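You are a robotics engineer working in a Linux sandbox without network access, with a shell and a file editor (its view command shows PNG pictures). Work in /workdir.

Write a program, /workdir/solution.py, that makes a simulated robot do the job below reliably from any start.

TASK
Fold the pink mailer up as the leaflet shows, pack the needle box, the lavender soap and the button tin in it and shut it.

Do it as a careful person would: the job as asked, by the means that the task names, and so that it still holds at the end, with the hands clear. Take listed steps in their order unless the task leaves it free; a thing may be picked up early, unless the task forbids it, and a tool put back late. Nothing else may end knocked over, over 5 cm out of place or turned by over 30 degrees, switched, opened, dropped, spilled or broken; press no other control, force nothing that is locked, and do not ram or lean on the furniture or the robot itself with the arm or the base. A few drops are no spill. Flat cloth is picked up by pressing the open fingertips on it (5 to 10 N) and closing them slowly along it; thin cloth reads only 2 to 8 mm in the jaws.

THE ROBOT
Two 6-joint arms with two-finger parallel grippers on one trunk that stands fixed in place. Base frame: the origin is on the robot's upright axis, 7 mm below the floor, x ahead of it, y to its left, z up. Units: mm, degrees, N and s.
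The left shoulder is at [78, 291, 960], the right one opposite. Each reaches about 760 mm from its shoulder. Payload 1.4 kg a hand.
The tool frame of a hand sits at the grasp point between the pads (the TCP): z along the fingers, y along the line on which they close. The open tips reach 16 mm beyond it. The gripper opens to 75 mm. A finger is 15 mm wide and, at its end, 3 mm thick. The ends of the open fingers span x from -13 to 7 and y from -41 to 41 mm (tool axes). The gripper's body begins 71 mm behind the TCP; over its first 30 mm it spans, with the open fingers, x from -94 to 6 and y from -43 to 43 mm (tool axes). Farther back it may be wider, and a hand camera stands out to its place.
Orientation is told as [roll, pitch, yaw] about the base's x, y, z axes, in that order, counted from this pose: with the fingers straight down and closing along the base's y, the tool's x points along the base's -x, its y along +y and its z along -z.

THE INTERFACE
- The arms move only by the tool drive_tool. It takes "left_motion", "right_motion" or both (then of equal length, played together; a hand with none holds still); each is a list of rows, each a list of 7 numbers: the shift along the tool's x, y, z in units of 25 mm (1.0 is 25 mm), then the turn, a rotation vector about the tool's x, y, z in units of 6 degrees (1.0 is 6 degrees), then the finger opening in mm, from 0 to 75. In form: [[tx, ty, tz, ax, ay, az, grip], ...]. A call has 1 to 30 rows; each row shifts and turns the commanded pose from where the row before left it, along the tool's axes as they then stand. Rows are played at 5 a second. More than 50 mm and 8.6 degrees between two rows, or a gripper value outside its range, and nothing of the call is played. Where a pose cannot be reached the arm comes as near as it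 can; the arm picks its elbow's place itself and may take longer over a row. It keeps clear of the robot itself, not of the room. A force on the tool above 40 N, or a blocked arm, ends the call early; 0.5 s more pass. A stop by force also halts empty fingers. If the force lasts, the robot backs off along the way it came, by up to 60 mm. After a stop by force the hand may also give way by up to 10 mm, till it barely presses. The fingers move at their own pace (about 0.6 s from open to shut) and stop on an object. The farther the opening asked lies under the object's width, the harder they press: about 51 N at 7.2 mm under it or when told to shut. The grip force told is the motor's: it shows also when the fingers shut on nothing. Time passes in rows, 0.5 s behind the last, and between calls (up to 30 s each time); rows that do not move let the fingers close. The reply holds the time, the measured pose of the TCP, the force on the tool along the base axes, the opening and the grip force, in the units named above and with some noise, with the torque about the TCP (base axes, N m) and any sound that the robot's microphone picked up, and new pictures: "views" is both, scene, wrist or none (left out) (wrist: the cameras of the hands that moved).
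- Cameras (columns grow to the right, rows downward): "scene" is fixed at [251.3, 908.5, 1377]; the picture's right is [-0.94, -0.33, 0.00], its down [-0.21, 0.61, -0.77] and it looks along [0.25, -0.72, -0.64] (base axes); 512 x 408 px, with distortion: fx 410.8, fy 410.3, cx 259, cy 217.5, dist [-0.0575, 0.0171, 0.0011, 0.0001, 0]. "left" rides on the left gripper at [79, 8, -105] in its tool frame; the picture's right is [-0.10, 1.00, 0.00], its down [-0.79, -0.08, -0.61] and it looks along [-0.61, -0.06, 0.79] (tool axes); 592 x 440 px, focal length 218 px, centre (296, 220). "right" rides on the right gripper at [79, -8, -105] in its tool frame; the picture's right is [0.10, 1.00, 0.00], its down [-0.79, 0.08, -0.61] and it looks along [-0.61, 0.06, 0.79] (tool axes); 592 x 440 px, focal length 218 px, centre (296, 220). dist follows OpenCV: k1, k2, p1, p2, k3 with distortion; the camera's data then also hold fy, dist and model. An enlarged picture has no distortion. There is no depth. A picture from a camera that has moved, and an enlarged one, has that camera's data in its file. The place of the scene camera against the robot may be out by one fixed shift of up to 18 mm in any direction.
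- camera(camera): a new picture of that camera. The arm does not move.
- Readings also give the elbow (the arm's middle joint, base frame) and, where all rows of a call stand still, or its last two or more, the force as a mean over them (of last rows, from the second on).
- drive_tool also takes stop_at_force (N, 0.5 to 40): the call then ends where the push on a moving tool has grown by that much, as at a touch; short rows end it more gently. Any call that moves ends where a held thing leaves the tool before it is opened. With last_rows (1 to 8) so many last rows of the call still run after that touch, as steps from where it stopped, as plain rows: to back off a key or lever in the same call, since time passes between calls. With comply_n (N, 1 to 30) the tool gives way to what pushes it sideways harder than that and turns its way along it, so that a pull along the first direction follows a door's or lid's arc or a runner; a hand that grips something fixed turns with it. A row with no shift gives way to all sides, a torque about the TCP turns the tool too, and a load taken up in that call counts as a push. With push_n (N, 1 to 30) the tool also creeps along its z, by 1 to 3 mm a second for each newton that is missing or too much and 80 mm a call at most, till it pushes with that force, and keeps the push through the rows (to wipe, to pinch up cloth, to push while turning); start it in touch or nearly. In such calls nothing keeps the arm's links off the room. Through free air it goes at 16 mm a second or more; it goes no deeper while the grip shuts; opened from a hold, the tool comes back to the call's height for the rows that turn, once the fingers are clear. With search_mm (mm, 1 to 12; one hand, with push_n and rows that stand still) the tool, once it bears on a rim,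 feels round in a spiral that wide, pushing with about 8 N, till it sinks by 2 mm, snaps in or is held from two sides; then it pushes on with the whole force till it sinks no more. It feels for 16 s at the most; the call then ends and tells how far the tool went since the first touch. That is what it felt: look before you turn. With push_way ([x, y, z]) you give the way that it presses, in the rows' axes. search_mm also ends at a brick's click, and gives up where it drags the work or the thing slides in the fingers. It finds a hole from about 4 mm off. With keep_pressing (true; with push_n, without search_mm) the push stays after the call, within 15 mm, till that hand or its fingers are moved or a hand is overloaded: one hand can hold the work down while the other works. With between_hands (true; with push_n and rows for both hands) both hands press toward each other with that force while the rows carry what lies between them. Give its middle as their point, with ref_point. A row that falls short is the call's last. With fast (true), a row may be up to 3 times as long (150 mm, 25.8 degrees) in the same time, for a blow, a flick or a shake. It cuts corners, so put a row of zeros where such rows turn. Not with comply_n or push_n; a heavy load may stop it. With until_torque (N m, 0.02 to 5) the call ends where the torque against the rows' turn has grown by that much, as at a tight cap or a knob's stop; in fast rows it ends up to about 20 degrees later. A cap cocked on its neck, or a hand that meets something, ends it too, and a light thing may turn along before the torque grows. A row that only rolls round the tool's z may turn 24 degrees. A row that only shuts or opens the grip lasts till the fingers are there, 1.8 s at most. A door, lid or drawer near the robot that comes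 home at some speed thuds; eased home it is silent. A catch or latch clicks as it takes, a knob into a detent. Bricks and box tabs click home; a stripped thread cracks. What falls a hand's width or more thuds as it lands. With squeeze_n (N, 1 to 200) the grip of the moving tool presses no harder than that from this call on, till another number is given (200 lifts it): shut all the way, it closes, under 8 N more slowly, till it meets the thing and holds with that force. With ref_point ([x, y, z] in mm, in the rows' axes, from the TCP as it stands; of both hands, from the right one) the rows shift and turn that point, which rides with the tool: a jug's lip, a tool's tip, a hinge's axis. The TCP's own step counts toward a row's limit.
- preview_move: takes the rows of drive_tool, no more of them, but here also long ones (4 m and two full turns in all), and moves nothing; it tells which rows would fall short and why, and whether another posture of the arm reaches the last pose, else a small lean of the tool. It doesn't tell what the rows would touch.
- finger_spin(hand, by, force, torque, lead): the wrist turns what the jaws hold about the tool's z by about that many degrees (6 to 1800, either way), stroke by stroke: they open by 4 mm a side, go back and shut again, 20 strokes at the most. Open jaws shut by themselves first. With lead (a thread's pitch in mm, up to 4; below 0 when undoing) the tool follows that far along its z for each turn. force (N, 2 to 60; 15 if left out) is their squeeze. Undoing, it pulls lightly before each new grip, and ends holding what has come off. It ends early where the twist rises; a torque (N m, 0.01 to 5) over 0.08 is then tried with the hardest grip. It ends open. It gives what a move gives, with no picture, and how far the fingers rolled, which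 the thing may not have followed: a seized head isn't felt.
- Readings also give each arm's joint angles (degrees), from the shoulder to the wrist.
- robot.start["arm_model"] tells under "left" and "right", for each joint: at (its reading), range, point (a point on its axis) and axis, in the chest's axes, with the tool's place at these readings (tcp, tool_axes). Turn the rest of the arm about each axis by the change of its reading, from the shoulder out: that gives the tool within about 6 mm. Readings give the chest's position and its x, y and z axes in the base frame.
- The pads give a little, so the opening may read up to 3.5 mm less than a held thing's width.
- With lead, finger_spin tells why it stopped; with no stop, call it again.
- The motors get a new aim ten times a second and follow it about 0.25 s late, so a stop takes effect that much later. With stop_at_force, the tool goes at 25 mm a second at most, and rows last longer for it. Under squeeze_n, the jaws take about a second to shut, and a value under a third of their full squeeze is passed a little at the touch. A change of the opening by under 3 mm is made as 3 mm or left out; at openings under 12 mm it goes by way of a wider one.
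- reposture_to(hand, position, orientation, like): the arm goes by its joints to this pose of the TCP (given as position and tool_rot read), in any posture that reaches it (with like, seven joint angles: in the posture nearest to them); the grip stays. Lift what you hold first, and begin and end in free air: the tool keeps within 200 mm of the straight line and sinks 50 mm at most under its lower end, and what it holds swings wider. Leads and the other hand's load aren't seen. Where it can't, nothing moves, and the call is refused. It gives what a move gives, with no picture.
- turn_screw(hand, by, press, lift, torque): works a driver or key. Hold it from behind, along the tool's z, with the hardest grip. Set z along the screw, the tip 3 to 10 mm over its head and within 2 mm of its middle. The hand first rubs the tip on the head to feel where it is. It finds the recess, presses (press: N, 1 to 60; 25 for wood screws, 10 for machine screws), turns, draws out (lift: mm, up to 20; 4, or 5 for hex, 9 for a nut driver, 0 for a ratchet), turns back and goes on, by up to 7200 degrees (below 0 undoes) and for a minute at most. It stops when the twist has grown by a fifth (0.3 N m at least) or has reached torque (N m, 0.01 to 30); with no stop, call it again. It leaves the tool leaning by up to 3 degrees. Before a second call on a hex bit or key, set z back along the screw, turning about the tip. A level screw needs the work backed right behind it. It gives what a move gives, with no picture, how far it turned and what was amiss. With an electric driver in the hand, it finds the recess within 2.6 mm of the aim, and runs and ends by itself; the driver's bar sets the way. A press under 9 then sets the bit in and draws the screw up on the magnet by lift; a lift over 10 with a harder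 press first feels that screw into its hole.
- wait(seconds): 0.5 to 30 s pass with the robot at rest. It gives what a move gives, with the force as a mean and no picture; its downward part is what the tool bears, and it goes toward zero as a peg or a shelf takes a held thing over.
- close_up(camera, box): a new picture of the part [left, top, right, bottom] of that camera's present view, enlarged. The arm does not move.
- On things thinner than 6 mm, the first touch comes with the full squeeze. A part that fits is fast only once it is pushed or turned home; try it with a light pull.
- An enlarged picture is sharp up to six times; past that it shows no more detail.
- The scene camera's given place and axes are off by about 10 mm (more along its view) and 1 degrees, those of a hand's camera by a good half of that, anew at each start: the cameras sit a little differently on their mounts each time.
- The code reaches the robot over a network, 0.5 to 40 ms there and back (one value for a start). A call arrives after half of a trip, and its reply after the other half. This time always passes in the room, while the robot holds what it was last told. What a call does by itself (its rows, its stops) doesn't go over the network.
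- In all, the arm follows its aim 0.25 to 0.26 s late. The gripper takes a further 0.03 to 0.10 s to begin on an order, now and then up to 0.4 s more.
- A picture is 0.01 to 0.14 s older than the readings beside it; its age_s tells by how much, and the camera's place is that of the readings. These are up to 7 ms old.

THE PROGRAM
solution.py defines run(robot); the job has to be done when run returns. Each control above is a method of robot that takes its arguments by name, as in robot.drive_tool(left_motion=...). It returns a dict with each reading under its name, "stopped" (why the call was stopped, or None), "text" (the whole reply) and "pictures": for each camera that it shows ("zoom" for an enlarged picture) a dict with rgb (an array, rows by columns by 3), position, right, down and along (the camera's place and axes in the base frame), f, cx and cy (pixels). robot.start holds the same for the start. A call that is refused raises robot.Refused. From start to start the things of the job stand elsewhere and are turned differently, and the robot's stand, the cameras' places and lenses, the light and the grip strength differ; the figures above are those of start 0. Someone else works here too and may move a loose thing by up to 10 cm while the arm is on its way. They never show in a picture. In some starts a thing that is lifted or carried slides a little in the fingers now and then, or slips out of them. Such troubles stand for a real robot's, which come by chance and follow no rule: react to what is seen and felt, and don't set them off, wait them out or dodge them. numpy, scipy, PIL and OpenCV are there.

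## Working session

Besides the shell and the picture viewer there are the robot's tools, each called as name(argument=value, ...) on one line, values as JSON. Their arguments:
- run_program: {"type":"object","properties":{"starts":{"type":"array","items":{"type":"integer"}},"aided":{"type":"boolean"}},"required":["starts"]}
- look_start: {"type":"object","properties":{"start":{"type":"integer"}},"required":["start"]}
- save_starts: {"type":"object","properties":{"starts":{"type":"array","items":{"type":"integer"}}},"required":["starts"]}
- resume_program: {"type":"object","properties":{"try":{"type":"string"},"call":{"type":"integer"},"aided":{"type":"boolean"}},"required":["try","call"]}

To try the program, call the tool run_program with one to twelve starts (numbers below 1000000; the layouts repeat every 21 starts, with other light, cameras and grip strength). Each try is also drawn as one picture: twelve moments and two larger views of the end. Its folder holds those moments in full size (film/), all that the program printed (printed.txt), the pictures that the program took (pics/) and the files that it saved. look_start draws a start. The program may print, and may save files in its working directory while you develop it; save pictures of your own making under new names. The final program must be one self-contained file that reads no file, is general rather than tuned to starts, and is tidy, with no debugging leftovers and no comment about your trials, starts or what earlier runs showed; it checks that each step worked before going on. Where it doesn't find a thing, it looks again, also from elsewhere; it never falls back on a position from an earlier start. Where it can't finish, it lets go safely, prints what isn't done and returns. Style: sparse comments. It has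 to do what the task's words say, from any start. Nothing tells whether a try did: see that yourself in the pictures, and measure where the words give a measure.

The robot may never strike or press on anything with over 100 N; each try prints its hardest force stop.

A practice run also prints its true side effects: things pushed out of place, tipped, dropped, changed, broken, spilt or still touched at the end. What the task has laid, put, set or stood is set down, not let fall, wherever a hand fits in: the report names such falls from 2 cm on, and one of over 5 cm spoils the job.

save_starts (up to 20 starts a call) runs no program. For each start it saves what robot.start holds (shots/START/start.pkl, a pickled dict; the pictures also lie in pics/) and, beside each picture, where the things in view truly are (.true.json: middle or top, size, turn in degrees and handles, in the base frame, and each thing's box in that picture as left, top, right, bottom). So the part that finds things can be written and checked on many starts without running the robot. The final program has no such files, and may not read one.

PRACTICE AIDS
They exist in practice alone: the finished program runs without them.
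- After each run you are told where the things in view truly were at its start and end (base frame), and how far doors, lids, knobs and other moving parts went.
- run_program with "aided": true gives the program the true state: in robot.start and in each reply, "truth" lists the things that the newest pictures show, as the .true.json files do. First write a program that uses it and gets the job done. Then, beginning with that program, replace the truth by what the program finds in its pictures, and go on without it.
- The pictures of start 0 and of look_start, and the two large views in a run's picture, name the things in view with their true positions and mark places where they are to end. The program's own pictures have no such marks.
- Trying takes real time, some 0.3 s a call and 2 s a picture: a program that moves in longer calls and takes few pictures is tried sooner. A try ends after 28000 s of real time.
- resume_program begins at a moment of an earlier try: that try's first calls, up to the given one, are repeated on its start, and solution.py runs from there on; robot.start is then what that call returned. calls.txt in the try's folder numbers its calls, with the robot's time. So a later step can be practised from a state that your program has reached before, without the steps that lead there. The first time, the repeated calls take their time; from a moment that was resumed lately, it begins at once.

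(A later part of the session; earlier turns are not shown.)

```bash
cd /workdir && python3 - <<'E'
s=open('/workdir/src/70_job.py').read()
a=s.index("    def fold_ear(");b=s.index("    def start_side(")
old=s[a:b]
open('/workdir/exp/old_ear.py','w').write(old)
s=s[:a]+'''    def fold_ear(self, wall, side):
        ear, v = (wall + ' ear', side), 1 if wall == 'back' else -1
        folds = [*angles(self.mailer[ear], 150, 25)[1:], 150, 120, 92]
        shapes = [self.mailer] + [self.mailer.folded({ear: angle, wall: 90}) for angle in folds]
        points = leading(shapes, (ear, (side * 130, v * 104), (0, v)), 26, 32)
        points[-5]['rows'] = 12
        _, arm, path = self.prepare([points], pins(self.mailer, [(-side * u, 0) for u in (40, 65, 15)], 20))
        self.approach(arm, path[0])
        self.guide(arm, path[1:], squeeze_n=20)

'''+s[b:]
open('/workdir/src/70_job.py','w').write(s)
s=open('/workdir/src/55_strokes.py').read()
s=s.replace("def leading(shapes, edge):","def leading(shapes, edge, opening=40, away=45):")
s=s.replace('''    return [point(shapes[0], 45, grip=40), point(shapes[0]), point(shapes[0], grip=0, rows=7), *led,
            point(shapes[-1], grip=40, rows=4), point(shapes[-1], 45)]''','''    return [point(shapes[0], away, grip=opening), point(shapes[0]), point(shapes[0], grip=0, rows=7), *led,
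            point(shapes[-1], grip=opening, rows=4), point(shapes[-1], away)]''')
open('/workdir/src/55_strokes.py','w').write(s)
E
./build.sh; cat > /tmp/f.py <<'E'
exec(open('/workdir/exp/feas.py').read())
F={'front':75,'back':88,'lid':-45,('front ear',1):-14,('front ear',-1):-14,('back ear',1):-14,('back ear',-1):-14}
cost_of('fold_ear',(395,46,-105),{**F,('back ear',1):80},'front',1,verbose=True,why=True)
cost_of('fold_ear',(395,46,-105),F,'back',1,why=True)
for w in('front','back'):
  for s in(1,-1): fmap('fold_ear',F,w,s,xs=(380,420),ys=(40,160),yaws=(10,-15,-40,-60,-80,-100,-115))
E
time OMP_NUM_THREADS=1 OPENBLAS_NUM_THREADS=1 python3 /tmp/f.py
```

```text
   0 left [1, 1, 2, 8, 9, 10, 10, 11, 12, 17, 22, 22, 23, 24, 24] [1, 1, 1, 0, 0, 0, 0, 0, 0, 0, 0, 0, 0, 0, 0]
   0 right [0, 0, 10, 28, 46, 67, 90, 99, 99, 99, 99, 99, 99, 99, 99] [0, 9, 9, 0, 0, 0, 0, 0, 0, 0, 0, 0, 0, 0, 0]
   plan [24, '-'] 90 ()
   0 left [22, 99, 99, 99, 99, 99, 99, 99, 99, 99, 99, 99, 99, 99, 99] [22, 90, 90, 15, 0, 0, 0, 0, 0, 1, 1, 0, 0, 0, 0]
   0 right [3, 5, 8, 99, 99, 99, 99, 99, 99, 99, 99, 99, 99, 99, 99] [3, 3, 3, 1, 0, 0, 0, 0, 0, 0, 0, 0, 0, 0, 0]
   plan ['-', '-'] 90 ()
fold_ear ('front', 1) columns yaw (10, -15, -40, -60, -80, -100, -115) blocks x (380, 420)
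y  40   -  16r 14r 15r  -   -   -  |  -  21r 15r 14r  -   -   - 
y 160   -   -  20r  -   -   -   -  |  -   -  53r  -   -   -   - 
fold_ear ('front', -1) columns yaw (10, -15, -40, -60, -80, -100, -115) blocks x (380, 420)
y  40   -   -   -   -   -  17l 14l |  -   -   -   -   -  17l 14l
y 160   -   -   -   -   -  14l 14l |  -   -   -   -  20l 14l 14l
fold_ear ('back', 1) columns yaw (10, -15, -40, -60, -80, -100, -115) blocks x (380, 420)
y  40   -   -   -   -   -   -   -  |  -   -   -   -   -   -   - 
y 160   -   -   -   -   -   -   -  |  -   -   -   -   -   -   - 
fold_ear ('back', -1) columns yaw (10, -15, -40, -60, -80, -100, -115) blocks x (380, 420)
y  40   -   -   -   -   -   -   -  |  -   -   -   -   -   -   - 
y 160   -   -   -   -   -   -   -  |  -   -   -   -   -   -   - 
real	0m17.382s
user	0m27.961s
sys	0m0.191s
```

```bash
cd /workdir && python3 - <<'E'
s=open('/workdir/src/70_job.py').read()
a=s.index("    def fold_ear(");b=s.index("    def start_side(")
s=s[:a]+'''    def fold_ear(self, wall, side):
        ear, v = (wall + ' ear', side), 1 if wall == 'back' else -1
        shapes = [self.mailer] + [self.mailer.folded({ear: angle, wall: 86})
                                  for angle in angles(self.mailer[ear], 148, 25)[1:]]
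        points = poking(shapes, ear, (side * 130, v * 94), 1.6)
        for point in points[2:]:
            inward = self.mailer.way(0, -v)
            point['push'] += max(0.2 - point['push'] @ inward, 0) * inward
        self.shove([points[:1] + points[2:]], pins(self.mailer, [(-side * u, 0) for u in (40, 65, 15)], 20), 3)

'''+s[b:]
open('/workdir/src/70_job.py','w').write(s)
E
./build.sh; cat > /tmp/f.py <<'E'
exec(open('/workdir/exp/feas.py').read())
F={'front':75,'back':88,'lid':-45,('front ear',1):-14,('front ear',-1):-14,('back ear',1):-14,('back ear',-1):-14}
for w in('front','back'):
  for s in(1,-1): fmap('fold_ear',F,w,s,xs=(390,420),ys=(40,160),yaws=(-15,-60,-90,-105))
E
time OMP_NUM_THREADS=1 OPENBLAS_NUM_THREADS=1 python3 /tmp/f.py; ./build.sh exp/e29.py && python3 exp/dry.py
```

```text
fold_ear ('front', 1) columns yaw (-15, -60, -90, -105) blocks x (390, 420)
y  40  35r  3r  4r  9r | 82r  4r  4r  6r
y 160   -   3r  4r  8r |  -   4r  4r  5r
fold_ear ('front', -1) columns yaw (-15, -60, -90, -105) blocks x (390, 420)
y  40   -  14l  4l  4l | 40r  9l  4l  4l
y 160   -  18l  5l  5l |  -  12l  6l  6l
fold_ear ('back', 1) columns yaw (-15, -60, -90, -105) blocks x (390, 420)
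y  40   -  16r  5r  6r |  -  35r  5r  6r
y 160   -  21r  5r  6r |  -  66r  6r  6r
fold_ear ('back', -1) columns yaw (-15, -60, -90, -105) blocks x (390, 420)
y  40  47l  7l  5l  4l | 34l  6l  5l  5l
y 160  59l  6l  5l  7l | 47l  7l  6l 12l
   plan ['-', '-', '-', 11] 14 (1, 'right', True)
== 134 fold_back 
   plan [51, 3] 4 (0, 'right', True)
== 150 fold_earb1 
   plan [9, 9] 4 (0, 'right', False)
== 166 fold_earf1 
   plan [2, '-'] 4 (0, 'left', True)
== 184 fold_earb- 
   plan [2, '-'] -3 (0, 'left', False)
== 199 fold_earf- 
dry ok, sim time 120
real	0m26.326s
user	0m44.761s
sys	0m0.261s
```

resume_program(try="053_start9", call=117, aided=true)

```text
start 9: the program ran to its end; ended at 381 s after 121 calls; force stops 0; side effects: swap box is still touched; swap box front is still touched; swap box left front ear is still touched; picture: runs/054_start9/film.png
truly, at the start (base frame, mm): pink mailer middle [438.0, -27.0, 732.0], turned -31.0 degrees; needle box middle [362.0, -337.0, 746.0], turned 101.0 degrees; pink mailer inside top [440.0, -24.0, 733.0], turned -31.0 degrees; lavender soap middle [268.0, -349.0, 747.0], turned 92.0 degrees; button tin middle [457.0, -325.0, 747.0], turned 97.0 degrees; narrow cream board middle [362.0, -337.0, 734.0], turned 97.0 degrees; pink mailer left front ear middle [287.0, -43.0, 732.0], turned to -0.0 degrees (shut 90.0, open 0.0); pink mailer left wall top middle [288.0, 64.0, 732.0], turned to 0.0 degrees (shut 90.0, open 0.0); pink mailer left outer wall middle [322.0, 43.0, 732.0], turned to -0.0 degrees (shut 90.0, open 0.0); pink mailer left inner wall middle [255.0, 84.0, 732.0], turned to 0.0 degrees (shut 90.0, open 0.0); pink mailer front wall middle [389.0, -107.0, 732.0], turned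 to 0.0 degrees (shut 90.0, open 0.0); pink mailer left back ear middle [383.0, 113.0, 732.0], turned to 0.0 degrees (shut 90.0, open 0.0); pink mailer right front ear middle [493.0, -168.0, 732.0], turned to -0.0 degrees (shut 90.0, open 0.0); pink mailer back wall middle [486.0, 52.0, 732.0], turned to -0.0 degrees (shut 90.0, open 0.0); pink mailer left lid wing middle [436.0, 189.0, 732.0], turned to 0.0 degrees (shut 90.0, open 0.0); pink mailer right outer wall middle [553.0, -98.0, 732.0], turned to -0.0 degrees (shut 90.0, open 0.0)
truly, at the end (base frame, mm): pink mailer middle [394.0, 52.0, 732.0], turned -114.0 degrees; needle box middle [362.0, -337.0, 746.0], turned 101.0 degrees; pink mailer inside top [397.0, 50.0, 733.0], turned -114.0 degrees; lavender soap middle [268.0, -349.0, 747.0], turned 92.0 degrees; button tin middle [457.0, -325.0, 747.0], turned 97.0 degrees; pink mailer left front ear middle [396.0, 182.0, 767.0], turned to 7.7 degrees (shut 90.0, open 0.0); pink mailer front wall middle [344.0, 74.0, 768.0], turned to 93.2 degrees (shut 90.0, open 0.0); pink mailer left outer wall middle [448.0, 175.0, 732.0], turned to 0.0 degrees (shut 90.0, open 0.0); pink mailer back wall middle [462.0, 22.0, 764.0], turned to 60.1 degrees (shut 90.0, open 0.0); pink mailer right outer wall middle [339.0, -72.0, 732.0], turned to 0.0 degrees (shut 90.0, open 0.0); pink mailer right front ear middle [291.0, -34.0, 767.0], turned to -10.5 degrees (shut 90.0, open 0.0); pink mailer right back ear middle [412.0, -88.0, 763.0], turned to 3.0 degrees (shut 90.0, open 0.0); pink mailer left wall top middle [465.0, 212.0, 732.0], turned to 0.1 degrees (shut 90.0, open 0.0); pink mailer left back ear middle [483.0, 122.0, 775.0], turned to 77.5 degrees (shut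 90.0, open 0.0); pink mailer left inner wall middle [480.0, 248.0, 732.0], turned to -0.0 degrees (shut 90.0, open 0.0); pink mailer lid middle [527.0, -7.0, 810.0], turned to -43.9 degrees (shut 90.0, open 0.0)
truly, parts that move: pink mailer left front ear turns from 90 (shut) to 0 (open) degrees: -0 at the start, -33.6 to 21 on the way, 7.7 at the end; pink mailer left wall top turns from 90 (shut) to 0 (open) degrees: 0 at the start, 0 to 0.1 on the way, 0.1 at the end; pink mailer left outer wall turns from 90 (shut) to 0 (open) degrees: -0 at the start, -0 to 1.4 on the way, 0 at the end; pink mailer left inner wall turns from 90 (shut) to 0 (open) degrees: 0 at the start, 0 to 0 on the way, -0 at the end; pink mailer front wall turns from 90 (shut) to 0 (open) degrees: 0 at the start, 0 to 148.7 on the way, 93.2 at the end; pink mailer left back ear turns from 90 (shut) to 0 (open) degrees: 0 at the start, -35.1 to 136.9 on the way, 77.5 at the end; pink mailer right front ear turns from 90 (shut) to 0 (open) degrees: -0 at the start, -33.6 to -0 on the way, -10.5 at the end; pink mailer back wall turns from 90 (shut) to 0 (open) degrees: -0 at the start, -1.4 to 149.1 on the way, 60.1 at the end
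106,53,140 e -2,6,5 F -1,8,4 w2.3 back=104 lid=-29
134 g1.09 r 106,27,122 e -2,-2,3 F -0,6,3 w2.3 back=131 lid=-59
136 g1.24 r 106,20,108 e -2,3,10 F 4,4,15 w2.3 back=143 lid=-74 be-=-14 be+=-14
138 g1.27 r 106,16,101 e -2,-1,3 F 2,4,12 w2.3 back=149 lid=-81 be-=-35 be+=-35
== 142 fold_back back=74 lid=-37 be-=-14 be+=-14
   plan ['-', 4] 5 (0, 'right', True)
148 g0.81 r 131,55,36 e 1,-3,-2 F -0,5,-3  back=85 be+=16
150 g1.01 r 126,45,38 e -0,3,-0 F -0,5,-3  back=96 be+=22
152 g2.00 r 122,46,40 e 6,14,0 F 5,7,-1  
154 g2.00 r 105,51,44 e 1,26,5 F 3,6,-3  
156 g2.00 r 98,54,43 e 8,29,3 F 12,2,4  [396, 48, 732] y-105 back=98
158 g2.00 r 87,50,46 e 10,21,6 F 10,6,0  [397, 50, 734] y-104 t1 front=72 back=108 lid=-47 w+=-4 o+=-5 t+=4
160 g2.00 r 76,60,44 e 9,22,5 F 14,1,8  [400, 59, 733] y-103 t1 back=103 o+=-3 t+=2
162 g2.00 r 76,61,44 e 9,23,5 F 13,0,7  
== 166 fold_earb1 [400, 59, 732] y-103 lid=-43 be+=13 w+=-1 o+=-1
   plan [9, 6] 6 (0, 'right', False)
170 g0.50 r 131,-49,39 e 1,9,1 F -0,-1,4  [389, 61, 732] y-110 front=66 back=73 lid=-44 fe-=-10 fe+=-10 be+=3
172 g0.30 r 122,-33,41 e -4,10,3 F 0,-2,2  
174 g0.30 r 113,-26,42 e -4,6,2 F 1,-2,3  
176 g0.30 r 100,-21,41 e -4,5,1 F 2,-3,3  
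178 g0.30 r 86,-20,41 e -3,5,1 F 3,-2,3  
180 g0.30 r 77,-26,37 e -0,3,-2 F 3,-1,3  
182 g0.30 r 66,-33,38 e -2,5,-1 F 2,-0,3  
184 g0.30 r 65,-33,39 e -2,5,-0 F 3,-0,3  
== 188 fold_earf1 
   plan [9, '-'] 10 (0, 'left', True)
197 g0.75 l -129,61,34 e 2,-3,-3 F -3,7,-4  back=79 be-=20
199 g0.86 l -126,46,34 e 1,2,-4 F -4,8,-4  back=90 be-=33
201 g1.31 l -120,38,34 e -2,6,-5 F -6,6,-4  back=93 be-=45
203 g2.00 l -112,33,35 e -8,8,-5 F -7,4,-4  [389, 61, 732] y-109 be-=68
205 g1.01 l -80,20,39 e 10,-4,-1 F -4,3,-3  back=66 be-=116
207 g0.55 l -73,27,37 e 4,-3,-2 F -2,2,-2  back=64 be-=125
209 g0.63 l -68,38,38 e -0,1,-1 F 1,-6,2  back=60 be-=137
211 g0.67 l -67,39,38 e -0,1,-1 F 2,-7,2  
== 215 fold_earb- be-=91
   plan [2, '-'] -2 (0, 'left', False)
220 g0.70 l -134,-51,35 e -4,4,-3 F 2,-3,1  front=90 fe-=9 be-=78
222 g0.89 l -130,-41,35 e -4,1,-3 F 0,-6,2  front=97 fe-=17
224 g1.70 l -122,-37,35 e -6,-6,-4 F -5,-8,2  [391, 58, 732] y-111 fe-=21
226 g2.00 l -105,-38,36 e -2,-13,-4 F -9,-3,-2  [393, 54, 732] y-113 front=94 fe-=18
228 g1.48 l -82,-40,37 e 7,-15,-2 F -5,-1,-3  [394, 52, 732] y-114 fe-=8
230 g2.00 l -81,-42,39 e -4,-13,-1 F -2,-8,5  fe-=19
232 g2.00 l -71,-46,36 e -4,-9,-2 F -7,0,-2  fe-=20
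234 g2.00 l -71,-46,36 e -4,-9,-3 F -7,1,-2  
== 238 fold_earf- fe-=8
```

```bash
cd /workdir && ls runs/054_start9/pics | sed -n '1,200p' | tr '\n' ' ' | cut -c1-900; head -8 runs/054_start9/printed.txt
```

```text
146_right.json 146_right.png 151_scene.json 151_scene.png 153_scene.json 153_scene.png 155_scene.json 155_scene.png 157_scene.json 157_scene.png 159_scene.json 159_scene.png 161_scene.json 161_scene.png 163_scene.json 163_scene.png 165_scene.json 165_scene.png 167_scene.json 167_scene.png 169_scene.json 169_scene.png 170_left.json 170_left.png 171_right.json 171_right.png 177_scene.json 177_scene.png 179_scene.json 179_scene.png 181_scene.json 181_scene.png 183_scene.json 183_scene.png 185_scene.json 185_scene.png 187_scene.json 187_scene.png 189_scene.json 189_scene.png 191_scene.json 191_scene.png 193_scene.json 193_scene.png 194_left.json 194_left.png 195_right.json 195_right.png 199_scene.json 199_scene.png 201_scene.json 201_scene.png 203_scene.json 203_scene.png 205_scene.json 205_scene.png 207_scene.json 207_scene.png 209_scene.json 209_scene.png 211_scene.json 211_scene.png 213_s
   plan ['-', '-', '-', 11] 14 (1, 'right', True)
122 g1.00 r 108,154,105 e -0,1,-2 F -2,8,-0 w40.0 [395, 46, 732] y-105 front=68 back=37 lid=20 fe-=-13 fe+=-13
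124 g1.00 r 108,153,105 e 0,0,-2 F -2,7,-1 w2.3 
126 g0.80 r 107,108,134 e -1,-5,2 F -0,6,-3 w2.3 back=62 lid=12
128 g0.88 r 107,96,139 e -1,3,-3 F -2,8,-2 w2.3 back=71 lid=5
130 g0.99 r 106,76,143 e -2,7,0 F -2,9,-1 w2.3 back=86 lid=-10
132 g1.09 r 106,53,140 e -2,6,5 F -1,8,4 w2.3 back=104 lid=-29
134 g1.09 r 106,27,122 e -2,-2,3 F -0,6,3 w2.3 back=131 lid=-59
```

```bash
cd /workdir && P=runs/054_start9/pics; python3 mont.py v/a.png 3 0.8 $P/151_scene.png $P/157_scene.png $P/171_right.png $P/170_left.png $(ls $P/*scene.png | tail -4 | head -1) $(ls $P/*left.png | tail -1)
```

```text
(no output)
```

View /workdir/v/a.png

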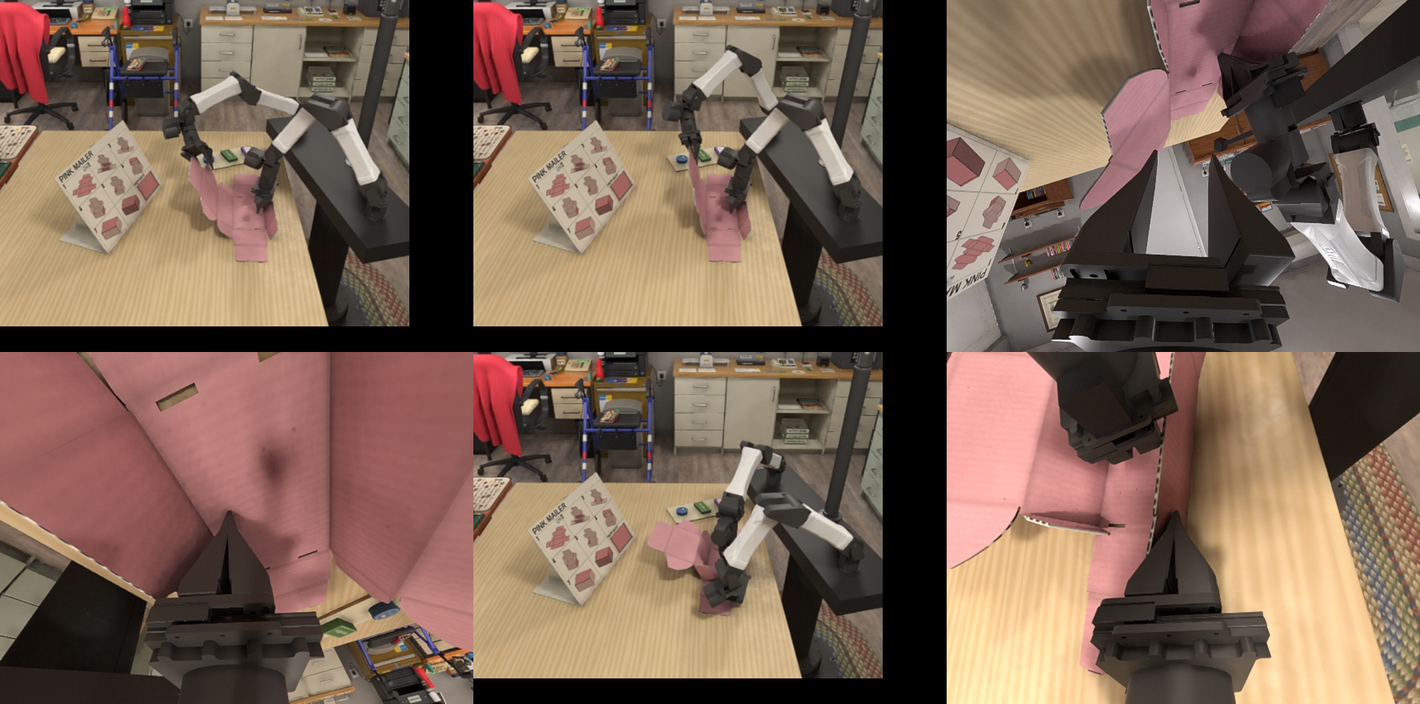

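```bash
cd /workdir
python3 - <<'E'
s=open('/workdir/src/70_job.py').read()
a=s.index("    def fold_ear(");b=s.index("    def start_side(")
s=s[:a]+'''    def fold_ear(self, wall, side):
        ear, v = (wall + ' ear', side), 1 if wall == 'back' else -1
        folds = [(angle, 84) for angle in angles(self.mailer[ear], 152, 25)[1:]] + [(152, 84), (122, 88), (92, 93)]
        shapes = [self.mailer] + [self.mailer.folded(dict(zip((ear, wall), fold))) for fold in folds]
        points = leading(shapes, (ear, (side * 128, v * 102), (side * 0.6, v)), 24, 32, steady=6, ease=50)
        points[-5]['rows'] = 12
        _, arm, path = self.prepare([points], pins(self.mailer, [(-side * u, 0) for u in (40, 65, 15, 130)], 20))
        self.approach(arm, path[0])
        self.guide(arm, path[1:], squeeze_n=8)

'''+s[b:]
open('/workdir/src/70_job.py','w').write(s)
s=open('/workdir/src/55_strokes.py').read()
s=s.replace("def leading(shapes, edge, opening=40, away=45):","def leading(shapes, edge, opening=40, away=45, steady=900, ease=25):")
s=s.replace("options=pinching(normal), steady=900,","options=pinching(normal), steady=steady,").replace("-outward) / 25) ** 2","-outward) / ease) ** 2")
open('/workdir/src/55_strokes.py','w').write(s)
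E
./build.sh; cat > /tmp/f.py <<'E'
exec(open('/workdir/exp/feas.py').read())
F={'front':70,'back':74,'lid':-37,('front ear',1):-14,('front ear',-1):-14,('back ear',1):-14,('back ear',-1):-14}
cost_of('fold_ear',(395,46,-105),{**F,('back ear',1):80},'front',1,why=True)
cost_of('fold_ear',(395,46,-105),F,'back',1,why=True,verbose=True)
for w in('front','back'):
  for s in(1,-1): fmap('fold_ear',F,w,s,xs=(380,420),ys=(40,160),yaws=(10,-15,-40,-60,-80,-100,-115))
E
time OMP_NUM_THREADS=1 OPENBLAS_NUM_THREADS=1 python3 /tmp/f.py
```

```text
   0 left [1, 4, 9, 11, 13, 14, 16, 17, 18, 19, 19, 20, 21, 21, 22] [1, 5, 5, 0, 0, 0, 0, 0, 0, 0, 0, 0, 1, 1, 1]
   0 right [1, 6, 62, 69, 70, 70, 71, 99, 99, 99, 99, 99, 99, 99, 99] [1, 56, 56, 0, 0, 0, 0, 0, 0, 0, 0, 0, 1, 1, 0]
   plan [22, '-'] 90 ()
   0 left [55, 99, 99, 99, 99, 99, 99, 99, 99, 99, 99, 99, 99, 99, 99] [55, 99, 99, 99, 99, 0, 0, 0, 0, 0, 0, 0, 0, 0, 0]
   0 right [0, 0, 1, 99, 99, 99, 99, 99, 99, 99, 99, 99, 99, 99, 99] [0, 0, 0, 0, 0, 0, 0, 0, 0, 0, 0, 0, 0, 0, 0]
   plan ['-', '-'] 90 ()
fold_ear ('front', 1) columns yaw (10, -15, -40, -60, -80, -100, -115) blocks x (380, 420)
y  40   -  21r 12r 10r 12r  -   -  |  -  21r 13r 11r 12r  -   - 
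y 160   -  43r 20r 15r  -   -   -  |  -   -  26r 20r  -   -   - 
fold_ear ('front', -1) columns yaw (10, -15, -40, -60, -80, -100, -115) blocks x (380, 420)
y  40   -   -   -   -   -  10l 10l |  -   -   -   -   -  10l 10l
y 160   -   -   -   -   -  10l 10l |  -   -   -   -  11l 10l 10l
fold_ear ('back', 1) columns yaw (10, -15, -40, -60, -80, -100, -115) blocks x (380, 420)
y  40   -   -   -   -   -   -   -  |  -   -   -   -   -   -   - 
y 160   -   -   -   -   -   -   -  |  -   -   -   -   -   -   - 
fold_ear ('back', -1) columns yaw (10, -15, -40, -60, -80, -100, -115) blocks x (380, 420)
y  40   -   -   -   -   -   -   -  |  -   -   -   -   -   -   - 
y 160   -   -   -   -   -   -   -  |  -   -   -   -   -   -   - 
real	0m29.046s
user	0m50.377s
sys	0m0.210s
```

```bash
cd /workdir && cat >> exp/feas.py <<'E'
def options_of(step,pose,folds,*args,side='right',k=0):
    H=job_at(pose,folds);arm=getattr(H.rig,side)
    def share(strokes,holds):
        for p in strokes[k]:
            ax=p['options'][::2];at=p['at'](ax) if callable(p['at']) else np.tile(p['at'],(len(ax),1));q,sl=arm.joints_for(at,ax);g=p.get('grip',0)
            lack=H.planner.crowding(arm,q,g,[p['shape']],[],p.get('touch',()))
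            print(''.join(('.' if l>8 else 'x') if s<3.5 else '#' if l>8 else str(int(max(l,0))) for s,l in zip(sl,lack)))
        raise Done()
    H.share=share
    try: getattr(H,step)(*args)
    except Done: pass
E
cat > /tmp/f.py <<'E'
exec(open('/workdir/exp/feas.py').read())
F={'front':70,'back':74,'lid':-37,('front ear',1):-14,('front ear',-1):-14,('back ear',1):-14,('back ear',-1):-14}
ax=pinching(Y)[::2];print(''.join('D' if a[2,2]<-.99 else 'h' if abs(a[2,2])<.05 else ' ' for a in ax))
options_of('fold_ear',(395,46,-105),F,'back',1)
print();options_of('fold_ear',(395,46,-105),F,'front',1)
E
time OMP_NUM_THREADS=1 OPENBLAS_NUM_THREADS=1 python3 /tmp/f.py
```

```text
         h        D        h                 h        D        h        
..........##6#####.xxxxx........................xxxx..####000##.........
..........#########..................................#####20###.........
..........#########..................................#####20###.........
..........##00025###..................................xxxxxx............
...........#000007##.................................xxxxxxx............
...........#000006##..................................xxxxx.............
..........##100004###.................................xxx...............
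..........##000005###................................#000######.........
.............##007######.........................#####0001##............
.............xxxx7#########...................#######200xxx.............
.............xxxx7#########...................#######200xxx.............
............##400######...........................####0007###...........
..........##00001####..................................x5####...........
..........##00001####..................................x5####...........
..........##000000###...............................x.xx00#####.........

............xxxxx................................#####000x..............
...............x................................##########..............
...............x................................##########..............
..............xxxxxxxxxx.......................#0000003###..............
..............xxx0000000###....................#0000002####.............
..............20000000###........................x00001######...........
..........######00004##.............................x0277######.........
..........######20003...............................xxxx................
...........#####0000xx.............................xxxxx................
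............####4100xx...........................xxxxx..................
............####4100xx...........................xxxxx..................
...........#####0000x..............................xxxx.................
..........######0000##..............................xxxx######..........
..........######0000##..............................xxxx######..........
..........######00000...............................xxxx00#####.........
real	0m0.506s
user	0m0.443s
sys	0m0.060s
```

```bash
cd /workdir && python3 - <<'E'
s=open('/workdir/src/70_job.py').read()
a=s.index("    def fold_ear(");b=s.index("    def start_side(")
s=s[:a]+'''    def fold_ear(self, wall, side):
        ear, v = (wall + ' ear', side), 1 if wall == 'back' else -1
        folds = [(angle, 86) for angle in angles(max(self.mailer[ear], 18), 146, 25)] + [(146, 86), (120, 88), (92, 93)]
        shapes = [self.mailer.folded(dict(zip((ear, wall), fold))) for fold in folds]
        edge = ear, (side * 133, v * 102), (side * 0.6, v)
        points = leading(shapes, edge, 28, 32, steady=6, ease=50, first=self.mailer)
        points[-5]['rows'] = 12
        _, arm, path = self.prepare([points], pins(self.mailer, [(-side * u, 0) for u in (40, 65, 15, 130)], 20))
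        self.approach(arm, path[0])
        self.guide(arm, path[1:], squeeze_n=8)

'''+s[b:]
open('/workdir/src/70_job.py','w').write(s)
s=open('/workdir/src/55_strokes.py').read()
a=s.index("def leading(");b=s.index("def pins(")
s=s[:a]+'''def leading(shapes, edge, opening=40, away=45, steady=900, ease=25, first=None):
    """A stroke that pinches a panel some way inside its edge and leads it through some shapes.

    If the mailer has another shape at first, the closing fingers take the panel from there.
    """
    def point(shape, back=0, actual=None, **more):
        _, outward, normal = rim(shape, edge)
        place = rim(actual or shape, edge)[0]
        return dict(at=lambda tools: place - back * tools[..., 2], shape=actual or shape, options=pinching(normal),
                    wish=lambda tools: (angle_to(tools[..., 2], -outward) / ease) ** 2,
                    steady=steady, touch=[edge[0]], step=15, **more)

    frames = [shape.on(edge[0], 0, 0)[1] for shape in shapes]
    led = [point(shape, turned=frame @ last.T) for shape, frame, last in zip(shapes[1:], frames[1:], frames)]
    return [point(shapes[0], away, first, grip=opening), point(shapes[0], 0, first), point(shapes[0], grip=0, rows=7),
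            *led, point(shapes[-1], grip=opening, rows=4), point(shapes[-1], away)]


'''+s[b:]
open('/workdir/src/55_strokes.py','w').write(s)
E
./build.sh; cat > /tmp/f.py <<'E'
exec(open('/workdir/exp/feas.py').read())
F={'front':70,'back':74,'lid':-37,('front ear',1):-14,('front ear',-1):-14,('back ear',1):-14,('back ear',-1):-14}
cost_of('fold_ear',(395,46,-105),{**F,('back ear',1):88,'back':88},'front',1,why=True)
cost_of('fold_ear',(395,46,-105),F,'back',1,why=True,verbose=True)
for w in('front','back'):
  for s in(1,-1): fmap('fold_ear',F,w,s,xs=(380,420),ys=(40,160),yaws=(-40,-60,-80,-90,-100,-115))
E
time OMP_NUM_THREADS=1 OPENBLAS_NUM_THREADS=1 python3 /tmp/f.py
```

```text
   0 left [0, 1, 1, 2, 2, 3, 3, 4, 4, 4, 5, 7, 8, 8] [0, 0, 0, 0, 0, 0, 0, 0, 0, 0, 0, 1, 1, 1]
   0 right [0, 0, 0, 0, 1, 3, 11, 11, 11, 12, 12, 15, 15, 16] [0, 0, 0, 0, 0, 0, 0, 0, 0, 0, 0, 1, 1, 0]
   plan [8, 16] 21 (0, 'right', True)
   0 left [99, 99, 99, 99, 99, 99, 99, 99, 99, 99, 99, 99, 99, 99] [99, 99, 99, 0, 0, 0, 0, 0, 0, 0, 0, 0, 0, 0]
   0 right [0, 1, 1, 2, 3, 3, 3, 4, 8, 8, 9, 9, 9, 9] [0, 0, 0, 0, 0, 0, 0, 0, 0, 0, 0, 0, 0, 0]
   plan ['-', 9] 14 (0, 'right', True)
      [-130.     0.     1.4] z [ 0.   0.2 -1. ] x [ 0.7 -0.7 -0.1] [-15.  38. 106.  25.  -0. -45.] -1
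      [158.5  70.3  57.2] z [-0.8  0.2 -0.5] x [ 0.5 -0.2 -0.9] [ 11.  25. 142. -36.  40. -25.] 28
      [131.9  77.9  41.2] z [-0.8  0.2 -0.5] x [ 0.5 -0.2 -0.9] [ 14.  31. 138. -40.  38. -22.] -1
      [131.1  48.   46.2] z [-0.8  0.2 -0.6] x [ 0.5 -0.2 -0.8] [ 19.  25. 141. -33.  33. -22.] 0
      [124.4  35.6  47.1] z [-0.6  0.4 -0.7] x [ 0.5 -0.5 -0.7] [ 30.  20. 140. -24.   6.  -2.] -1
      [113.6  26.6  47.7] z [-0.3  0.5 -0.8] x [ 0.4 -0.7 -0.6] [ 39.  21. 133. -11. -14.  21.] -1
      [100.3  22.1  48. ] z [-0.1  0.6 -0.8] x [ 0.1 -0.8 -0.6] [ 44.  27. 117.  11. -26.  45.] -1
      [86.2 22.8 48. ] z [ 0.1  0.5 -0.9] x [-0.2 -0.8 -0.5] [ 45.  37.  98.  37. -29.  71.] -1
      [73.4 28.5 47.6] z [ 0.3  0.3 -0.9] x [-0.5 -0.8 -0.4] [ 43.  47.  79.  58. -25.  93.] -1
      [63.5 38.5 46.9] z [ 0.3  0.1 -0.9] x [-0.8 -0.5 -0.3] [ 40.  55.  63.  72. -17. 112.] -1
      [63.5 38.5 46.9] z [ 0.3  0.1 -0.9] x [-0.8 -0.5 -0.3] [ 40.  55.  63.  72. -17. 112.] -1
      [76.  25.2 46.6] z [ 0.2  0.3 -0.9] x [-0.5 -0.8 -0.3] [ 41.  44.  84.  52. -20.  86.] -1
      [93.7 16.2 43.5] z [ 0.   0.4 -0.9] x [-0.  -0.9 -0.4] [ 42.  33. 105.  29. -21.  57.] -1
      [93.7 16.2 43.5] z [ 0.   0.4 -0.9] x [-0.  -0.9 -0.4] [ 42.  33. 105.  29. -21.  57.] 28
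      [93.3  2.7 72.5] z [ 0.   0.4 -0.9] x [-0.  -0.9 -0.4] [ 44.  29. 104.  35. -22.  59.] -1
fold_ear ('front', 1) columns yaw (-40, -60, -80, -90, -100, -115) blocks x (380, 420)
y  40  12r 10r  9r  9r 10r  -  | 14r 11r 10r 10r 10r  - 
y 160  17r 14r 13r 15r  -   -  | 22r 16r 15r 16r  -   - 
fold_ear ('front', -1) columns yaw (-40, -60, -80, -90, -100, -115) blocks x (380, 420)
y  40   -   -   9l  9l  9l 10l |  -   -   9l  9l  9l 10l
y 160   -   -   9l 10l 10l 10l |  -  11l  9l  9l  9l 10l
fold_ear ('back', 1) columns yaw (-40, -60, -80, -90, -100, -115) blocks x (380, 420)
y  40   -  12r 12r 12r 13r  -  |  -   -  12r 12r 13r  - 
y 160   -   -   -   -   -   -  |  -   -   -   -   -   - 
fold_ear ('back', -1) columns yaw (-40, -60, -80, -90, -100, -115) blocks x (380, 420)
y  40   -  65l 13l 12l 12l 12l |  -  19l 12l 12l 12l 13l
y 160   -  18l 14l 13l 13l 28l |  -  14l 13l 13l 13l  - 
real	0m49.118s
user	1m21.736s
sys	0m0.206s
```

```bash
cd /workdir && cat > exp/e30.py <<'E'
def run(robot):
    rig,H,m=resume(robot,'054_start9/fold_back')
    for w,s in(('front',1),('back',1),('front',-1),('back',-1)):
        step(H,'fold_ear',w,s,dry={(w+' ear',s):88,w:88},quiet=s<0)
E
./build.sh exp/e30.py && python3 exp/dry.py
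```

```text
   plan [7, 8] 13 (0, 'right', True)
== 162 fold_earf1 
   plan ['-', 8] 14 (0, 'right', True)
== 183 fold_earb1 
   plan [7, '-'] 12 (0, 'left', True)
== 204 fold_earf- 
   plan [21, '-'] 20 (0, 'left', False)
== 223 fold_earb- 
dry ok, sim time 116
```

resume_program(try="054_start9", call=142, aided=true)

```text
start 9: the program ran to its end; ended at 411 s after 109 calls; force stops 0; side effects: swap box right side is still touched; picture: runs/055_start9/film.png
truly, at the start (base frame, mm): pink mailer middle [438.0, -27.0, 732.0], turned -31.0 degrees; needle box middle [362.0, -337.0, 746.0], turned 101.0 degrees; pink mailer inside top [440.0, -24.0, 733.0], turned -31.0 degrees; lavender soap middle [268.0, -349.0, 747.0], turned 92.0 degrees; button tin middle [457.0, -325.0, 747.0], turned 97.0 degrees; narrow cream board middle [362.0, -337.0, 734.0], turned 97.0 degrees; pink mailer left front ear middle [287.0, -43.0, 732.0], turned to -0.0 degrees (shut 90.0, open 0.0); pink mailer left wall top middle [288.0, 64.0, 732.0], turned to 0.0 degrees (shut 90.0, open 0.0); pink mailer left outer wall middle [322.0, 43.0, 732.0], turned to -0.0 degrees (shut 90.0, open 0.0); pink mailer left inner wall middle [255.0, 84.0, 732.0], turned to 0.0 degrees (shut 90.0, open 0.0); pink mailer front wall middle [389.0, -107.0, 732.0], turned to 0.0 degrees (shut 90.0, open 0.0); pink mailer left back ear middle [383.0, 113.0, 732.0], turned to 0.0 degrees (shut 90.0, open 0.0); pink mailer right front ear middle [493.0, -168.0, 732.0], turned to -0.0 degrees (shut 90.0, open 0.0); pink mailer back wall middle [486.0, 52.0, 732.0], turned to -0.0 degrees (shut 90.0, open 0.0); pink mailer left lid wing middle [436.0, 189.0, 732.0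], turned to 0.0 degrees (shut 90.0, open 0.0); pink mailer right outer wall middle [553.0, -98.0, 732.0], turned to -0.0 degrees (shut 90.0, open 0.0)
truly, at the end (base frame, mm): pink mailer middle [397.0, 47.0, 732.0], turned -104.0 degrees; needle box middle [362.0, -337.0, 746.0], turned 101.0 degrees; pink mailer inside top [400.0, 46.0, 733.0], turned -104.0 degrees; lavender soap middle [268.0, -349.0, 747.0], turned 92.0 degrees; button tin middle [457.0, -325.0, 747.0], turned 97.0 degrees; pink mailer right outer wall middle [365.0, -85.0, 732.0], turned to -0.0 degrees (shut 90.0, open 0.0); pink mailer right wall top middle [355.0, -123.0, 732.0], turned to 0.2 degrees (shut 90.0, open 0.0); pink mailer left front ear middle [386.0, 150.0, 769.0], turned to 82.0 degrees (shut 90.0, open 0.0); pink mailer right front ear middle [336.0, -46.0, 769.0], turned to 67.9 degrees (shut 90.0, open 0.0); pink mailer right back ear middle [414.0, -59.0, 772.0], turned to 82.1 degrees (shut 90.0, open 0.0); pink mailer left back ear middle [461.0, 133.0, 772.0], turned to 79.4 degrees (shut 90.0, open 0.0); pink mailer right inner wall middle [346.0, -161.0, 732.0], turned to -0.0 degrees (shut 90.0, open 0.0); pink mailer left outer wall middle [429.0, 178.0, 732.0], turned to 0.1 degrees (shut 90.0, open 0.0); pink mailer front wall middle [338.0, 61.0, 768.0], turned to 84.5 degrees (shut 90.0, open 0.0); pink mailer left wall top middle [438.0, 216.0, 732.0], turned to 0.1 degrees (shut 90.0, open 0.0); pink mailer back wall middle [461.0, 31.0, 767.0], turned to 74.2 degrees (shut 90.0, open 0.0)
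truly, parts that move: pink mailer left front ear turns from 90 (shut) to 0 (open) degrees: -0 at the start, -13.6 to 145.4 on the way, 82 at the end; pink mailer left wall top turns from 90 (shut) to 0 (open) degrees: 0 at the start, 0 to 0.2 on the way, 0.1 at the end; pink mailer left outer wall turns from 90 (shut) to 0 (open) degrees: -0 at the start, -0 to 0.8 on the way, 0.1 at the end; pink mailer left inner wall turns from 90 (shut) to 0 (open) degrees: 0 at the start, 0 to 0 on the way, -0 at the end; pink mailer front wall turns from 90 (shut) to 0 (open) degrees: 0 at the start, 0 to 88.1 on the way, 84.5 at the end; pink mailer left back ear turns from 90 (shut) to 0 (open) degrees: 0 at the start, -35.1 to 141.8 on the way, 79.4 at the end; pink mailer right front ear turns from 90 (shut) to 0 (open) degrees: -0 at the start, -13.6 to 141 on the way, 67.9 at the end; pink mailer back wall turns from 90 (shut) to 0 (open) degrees: -0 at the start, -0 to 149.1 on the way, 74.2 at the end
   plan [7, 8] 13 (0, 'right', True)
148 g1.00 r 133,-82,37 e 1,-0,-2 F 3,-2,2 w28.3 [395, 46, 732] y-105 front=68 back=74 fe-=-13 be-=-14 fe+=-13
150 g1.00 r 129,-49,46 e -2,-1,0 F -2,-1,-0 w2.6 [395, 46, 733] y-105 t1 front=87 fe+=18 be+=-14
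152 g1.00 r 123,-38,46 e -1,-2,-1 F -0,-3,1 w2.7 fe+=38
154 g1.00 r 113,-30,46 e -1,-3,-1 F 3,-4,1 w2.7 fe+=59
156 g1.00 r 100,-26,48 e 0,-4,-0 F 4,-4,2 w2.7 front=84 fe+=81
158 g1.00 r 87,-29,48 e 1,-6,0 F 5,-5,2 w2.7 [395, 46, 732] y-105 front=79 fe+=102
160 g1.00 r 74,-33,47 e 1,-4,-0 F 7,-4,1 w3.0 fe+=122
162 g1.00 r 64,-38,45 e 0,0,-2 F 7,-4,0 w2.9 front=83 fe+=141
164 g1.00 r 64,-38,45 e 0,1,-2 F 6,-4,1 w2.9 
166 g1.00 r 77,-25,46 e 1,0,-1 F -6,3,-1 w2.7 front=85 fe+=117
168 g1.00 r 96,-19,44 e 2,-3,1 F -5,3,-0 w2.7 front=87 fe+=90
170 g1.00 r 94,-18,43 e 0,-2,-1 F -4,2,-1 w27.7 front=84 fe+=79
172 g1.00 r 90,-10,76 e -3,1,1 F -0,-1,-2 w27.7 
== 175 fold_earf1 lid=-37
   plan ['-', 8] 14 (0, 'right', True)
182 g1.00 r 139,77,38 e 7,-1,-3 F 3,-2,3 w27.7 
184 g1.00 r 137,46,46 e 6,-2,0 F 1,2,0 w2.1 be+=19
186 g1.00 r 130,31,47 e 5,-4,-0 F 1,1,-2 w2.7 be+=39
188 g1.00 r 116,24,49 e 2,-2,1 F 6,-4,6 w2.9 [397, 46, 732] y-105 back=82 be+=61
190 g1.00 r 98,23,51 e -2,1,3 F 4,-2,3 w2.7 [398, 46, 732] y-104 back=79 be+=84
192 g1.00 r 83,29,53 e -4,6,5 F 3,-0,2 w3.2 back=75 be+=104
194 g1.00 r 68,29,49 e -6,0,1 F 4,-3,2 w3.5 back=81 be+=125
196 g1.00 r 55,37,46 e -9,-1,-1 F 4,-5,1 w3.4 back=84 be+=146
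198 g1.00 r 55,36,46 e -9,-2,-1 F 5,-4,0 w3.4 
200 g1.00 r 73,18,46 e -3,-7,-0 F -6,2,-0 w3.8 back=88 be+=116
202 g1.00 r 95,9,42 e 1,-7,-1 F -5,1,-0 w3.4 back=92 fe+=77 be+=90
204 g1.00 r 93,11,42 e -1,-5,-1 F -5,2,-1 w28.3 back=74 fe+=68 be+=82
206 g1.00 r 94,4,72 e 1,4,0 F 0,-0,-3 w28.3 
== 209 fold_earb1 
   plan [5, '-'] 10 (0, 'left', True)
== 230 fold_earf- fe-=82
   plan [6, '-'] 14 (0, 'left', True)
== 251 fold_earb- [397, 47, 732] y-104 be-=79
```

```bash
cd /workdir
python3 - <<'E'
s=open('/workdir/src/55_strokes.py').read()
s+='''
def clasps(shape, side, force=12):
    """A hold that takes a back ear and stands it on the floor, which also keeps the back wall upright."""
    ear = 'back ear', side
    upright, edge = shape.folded({'back': 93, ear: 90}), (ear, (side * 131, 102), (0, 1))
    return [dict(leading([upright], edge, ease=40)[1], grip=24, first=rim(shape, edge)[0], push=-force * Z)]

'''
open('/workdir/src/55_strokes.py','w').write(s)
s=open('/workdir/src/60_work.py').read()
s=s.replace("point.get('grip', 0), point['at'] + 18 * Z","point.get('grip', 0), point.get('first', point['at'] + 18 * Z)").replace("squeeze_n=10)","squeeze_n=20)")
open('/workdir/src/60_work.py','w').write(s)
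s=open('/workdir/src/70_job.py').read()
s=s.replace("return self.mailer.folded(dict(zip(creases, values)))","return self.mailer.folded(dict(zip(creases, values), back=92))")
s=s.replace("pins(self.mailer, [(-side * u, -15) for u in (70, 130)]))","clasps(self.mailer, -side))")
s=s.replace('''        self.rig.move(arm, dict(grip=40, push=0 * Z, rows=4), dict(at=arm.aim[0] - 60 * arm.aim[1][:, 2], step=15))
''','''        self.rig.move(arm, dict(push=-12 * Z, rows=4), dict(rows=3), squeeze_n=8)
        self.note(arm, '.slide')
        self.rig.move(arm, dict(push=0 * Z, rows=6), squeeze_n=50)
        self.note(arm, '.hard')
''')
open('/workdir/src/70_job.py','w').write(s)
E
cat > exp/e31.py <<'E'
def run(robot):
    rig,H,m=resume(robot,'055_start9/fold_earb-')
    step(H,'start_side',-1,dry={('inner',-1):28},quiet=1)
    step(H,'start_side',1,dry={('inner',1):28},quiet=1)
    step(H,'roll_side',1)
E
./build.sh exp/e31.py && python3 exp/dry.py
```

```text
   plan [7, '-'] 10 (0, 'left', True)
== 264 start_side- 
   plan ['-', 7] 10 (0, 'right', True)
== 277 start_side1 Traceback (most recent call last):
  File "/workdir/exp/dry.py", line 28, in <module>
    run(fake);print('dry ok, sim time',round(fake.t))
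    ~~~^^^^^^
  File "<string>", line 1382, in run
  File "<string>", line 1372, in step
  File "<string>", line 1264, in roll_side
  File "<string>", line 1131, in prepare
  File "<string>", line 1107, in share
  File "<string>", line 1107, in <genexpr>
TypeError: unsupported operand type(s) for -: 'function' and 'float'
```

```bash
cd /workdir && python3 - <<'E'
s=open('/workdir/src/55_strokes.py').read()
s=s.replace("return [dict(leading([upright], edge, ease=40)[1], grip=24, first=rim(shape, edge)[0], push=-force * Z)]","return [dict(leading([upright], edge, ease=40)[1], at=rim(upright, edge)[0], first=rim(shape, edge)[0],\n                 grip=24, push=-force * Z)]")
open('/workdir/src/55_strokes.py','w').write(s)
E
./build.sh exp/e31.py && python3 exp/dry.py
```

```text
   plan [7, '-'] 10 (0, 'left', True)
== 264 start_side- 
   plan ['-', 7] 10 (0, 'right', True)
== 277 start_side1 
   plan ['-', 9] 9 (0, 'right', True)
== state squeezed call 293
== 298 roll_side1 
dry ok, sim time 82
```

resume_program(try="055_start9", call=251, aided=true)

```text
start 9: the program ran to its end; ended at 495 s after 55 calls; force stops 0; side effects: swap box left back ear is still touched; swap box right side is still touched; swap box right inner is still touched; picture: runs/056_start9/film.png
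truly, at the start (base frame, mm): pink mailer middle [438.0, -27.0, 732.0], turned -31.0 degrees; needle box middle [362.0, -337.0, 746.0], turned 101.0 degrees; pink mailer inside top [440.0, -24.0, 733.0], turned -31.0 degrees; lavender soap middle [268.0, -349.0, 747.0], turned 92.0 degrees; button tin middle [457.0, -325.0, 747.0], turned 97.0 degrees; narrow cream board middle [362.0, -337.0, 734.0], turned 97.0 degrees; pink mailer left front ear middle [287.0, -43.0, 732.0], turned to -0.0 degrees (shut 90.0, open 0.0); pink mailer left wall top middle [288.0, 64.0, 732.0], turned to 0.0 degrees (shut 90.0, open 0.0); pink mailer left outer wall middle [322.0, 43.0, 732.0], turned to -0.0 degrees (shut 90.0, open 0.0); pink mailer left inner wall middle [255.0, 84.0, 732.0], turned to 0.0 degrees (shut 90.0, open 0.0); pink mailer front wall middle [389.0, -107.0, 732.0], turned to 0.0 degrees (shut 90.0, open 0.0); pink mailer left back ear middle [383.0, 113.0, 732.0], turned to 0.0 degrees (shut 90.0, open 0.0); pink mailer right front ear middle [493.0, -168.0, 732.0], turned to -0.0 degrees (shut 90.0, open 0.0); pink mailer back wall middle [486.0, 52.0, 732.0], turned to -0.0 degrees (shut 90.0, open 0.0); pink mailer left lid wing middle [436.0, 189.0, 732.0], turned to 0.0 degrees (shut 90.0, open 0.0); pink mailer right outer wall middle [553.0, -98.0, 732.0], turned to -0.0 degrees (shut 90.0, open 0.0)
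truly, at the end (base frame, mm): pink mailer middle [387.0, 58.0, 732.0], turned -111.0 degrees; needle box middle [332.0, -343.0, 746.0], turned 101.0 degrees; pink mailer inside top [391.0, 56.0, 733.0], turned -111.0 degrees; button tin middle [457.0, -325.0, 747.0], turned 97.0 degrees; pink mailer right inner wall middle [354.0, -28.0, 773.0], turned to 124.1 degrees (shut 90.0, open 0.0); pink mailer right outer wall middle [352.0, -34.0, 769.0], turned to 90.4 degrees (shut 90.0, open 0.0); pink mailer right back ear middle [384.0, -43.0, 768.0], turned to 89.9 degrees (shut 90.0, open 0.0); pink mailer right wall top middle [353.0, -31.0, 807.0], turned to 54.6 degrees (shut 90.0, open 0.0); pink mailer left back ear middle [450.0, 132.0, 768.0], turned to 96.9 degrees (shut 90.0, open 0.0); pink mailer right front ear middle [317.0, -17.0, 771.0], turned to 90.0 degrees (shut 90.0, open 0.0); pink mailer left front ear middle [385.0, 164.0, 771.0], turned to 81.9 degrees (shut 90.0, open 0.0); pink mailer left outer wall middle [435.0, 184.0, 732.0], turned to 0.4 degrees (shut 90.0, open 0.0); pink mailer left lid wing middle [516.0, 130.0, 846.0], turned to 1.3 degrees (shut 90.0, open 0.0); pink mailer back wall middle [441.0, 37.0, 768.0], turned to 87.4 degrees (shut 90.0, open 0.0); pink mailer left wall top middle [449.0, 221.0, 732.0], turned to -0.5 degrees (shut 90.0, open 0.0); pink mailer right lid wing middle [435.0, -83.0, 846.0], turned to 0.9 degrees (shut 90.0, open 0.0)
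truly, parts that move: pink mailer left front ear turns from 90 (shut) to 0 (open) degrees: -0 at the start, -13.1 to 145.4 on the way, 81.9 at the end; pink mailer left wall top turns from 90 (shut) to 0 (open) degrees: 0 at the start, -0.5 to 9.5 on the way, -0.5 at the end; pink mailer left outer wall turns from 90 (shut) to 0 (open) degrees: -0 at the start, -0 to 0.8 on the way, 0.4 at the end; pink mailer left inner wall turns from 90 (shut) to 0 (open) degrees: 0 at the start, 0 to 61.3 on the way, 28.7 at the end; pink mailer front wall turns from 90 (shut) to 0 (open) degrees: 0 at the start, 0 to 88.1 on the way, 84.4 at the end; pink mailer left back ear turns from 90 (shut) to 0 (open) degrees: 0 at the start, -13.9 to 141.8 on the way, 96.9 at the end; pink mailer right front ear turns from 90 (shut) to 0 (open) degrees: -0 at the start, -13 to 141 on the way, 90 at the end; pink mailer back wall turns from 90 (shut) to 0 (open) degrees: -0 at the start, -0 to 87.6 on the way, 87.4 at the end
   plan [7, '-'] 10 (0, 'left', True)
== 264 start_side- [397, 47, 732] y-104 front=84 back=74 lid=-38 fe-=82 be-=79 i-=29 fe+=68 be+=82
   plan ['-', 7] 10 (0, 'right', True)
== 277 start_side1 i+=25
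   plan ['-', 9] 9 (0, 'right', True)
285 .roll r 168,-7,84 e 3,1,-2 F 2,-0,-3  [392, 51, 732] y-107 back=86 be-=93 fe+=70 o+=31 t+=11 i+=45
287 .roll r 146,-21,55 e 6,-13,-14 F 3,1,2 w72.4 [387, 58, 732] y-111 be-=97 fe+=79 be+=85 o+=59 t+=9 i+=38
289 .roll r 103,-6,76 e -1,2,3 F 2,-0,-1 w66.7 fe+=88 be+=89 o+=85
291 .roll r 80,-5,67 e 1,3,-1 F 4,-2,4 w55.2 fe+=91 o+=90 t+=25 i+=60
293 .roll r 77,-4,54 e -5,4,-1 F 2,-1,2 w43.7 [387, 59, 732] y-111 fe+=88 o+=87 i+=102
295 .roll r 82,-4,40 e -3,4,1 F -2,-0,5 w33.1 [387, 58, 732] y-111 o+=90 t+=23 i+=125
297 .roll r 82,-4,37 e -7,4,9 F 1,-2,6 w23.8 back=87 t+=32
299 .squeeze r 86,-4,36 e -4,4,9 F 2,-2,8 w16.1 t+=43
== state squeezed call 299
301 .slide r 85,-6,35 e -5,2,7 F 1,-1,15 w17.6 i+=122
303 .hard r 88,-4,34 e -2,4,6 F -1,-2,6 w9.4 fe+=90 t+=54 i+=124
== 306 roll_side1
```

```bash
cd /workdir
P=runs/056_start9/pics; python3 mont.py v/a.png 3 0.9 $(ls $P/*scene.png | tail -1) $(ls $P/*left.png | tail -1) $(ls $P/*right.png | tail -1)
```

```text
(no output)
```

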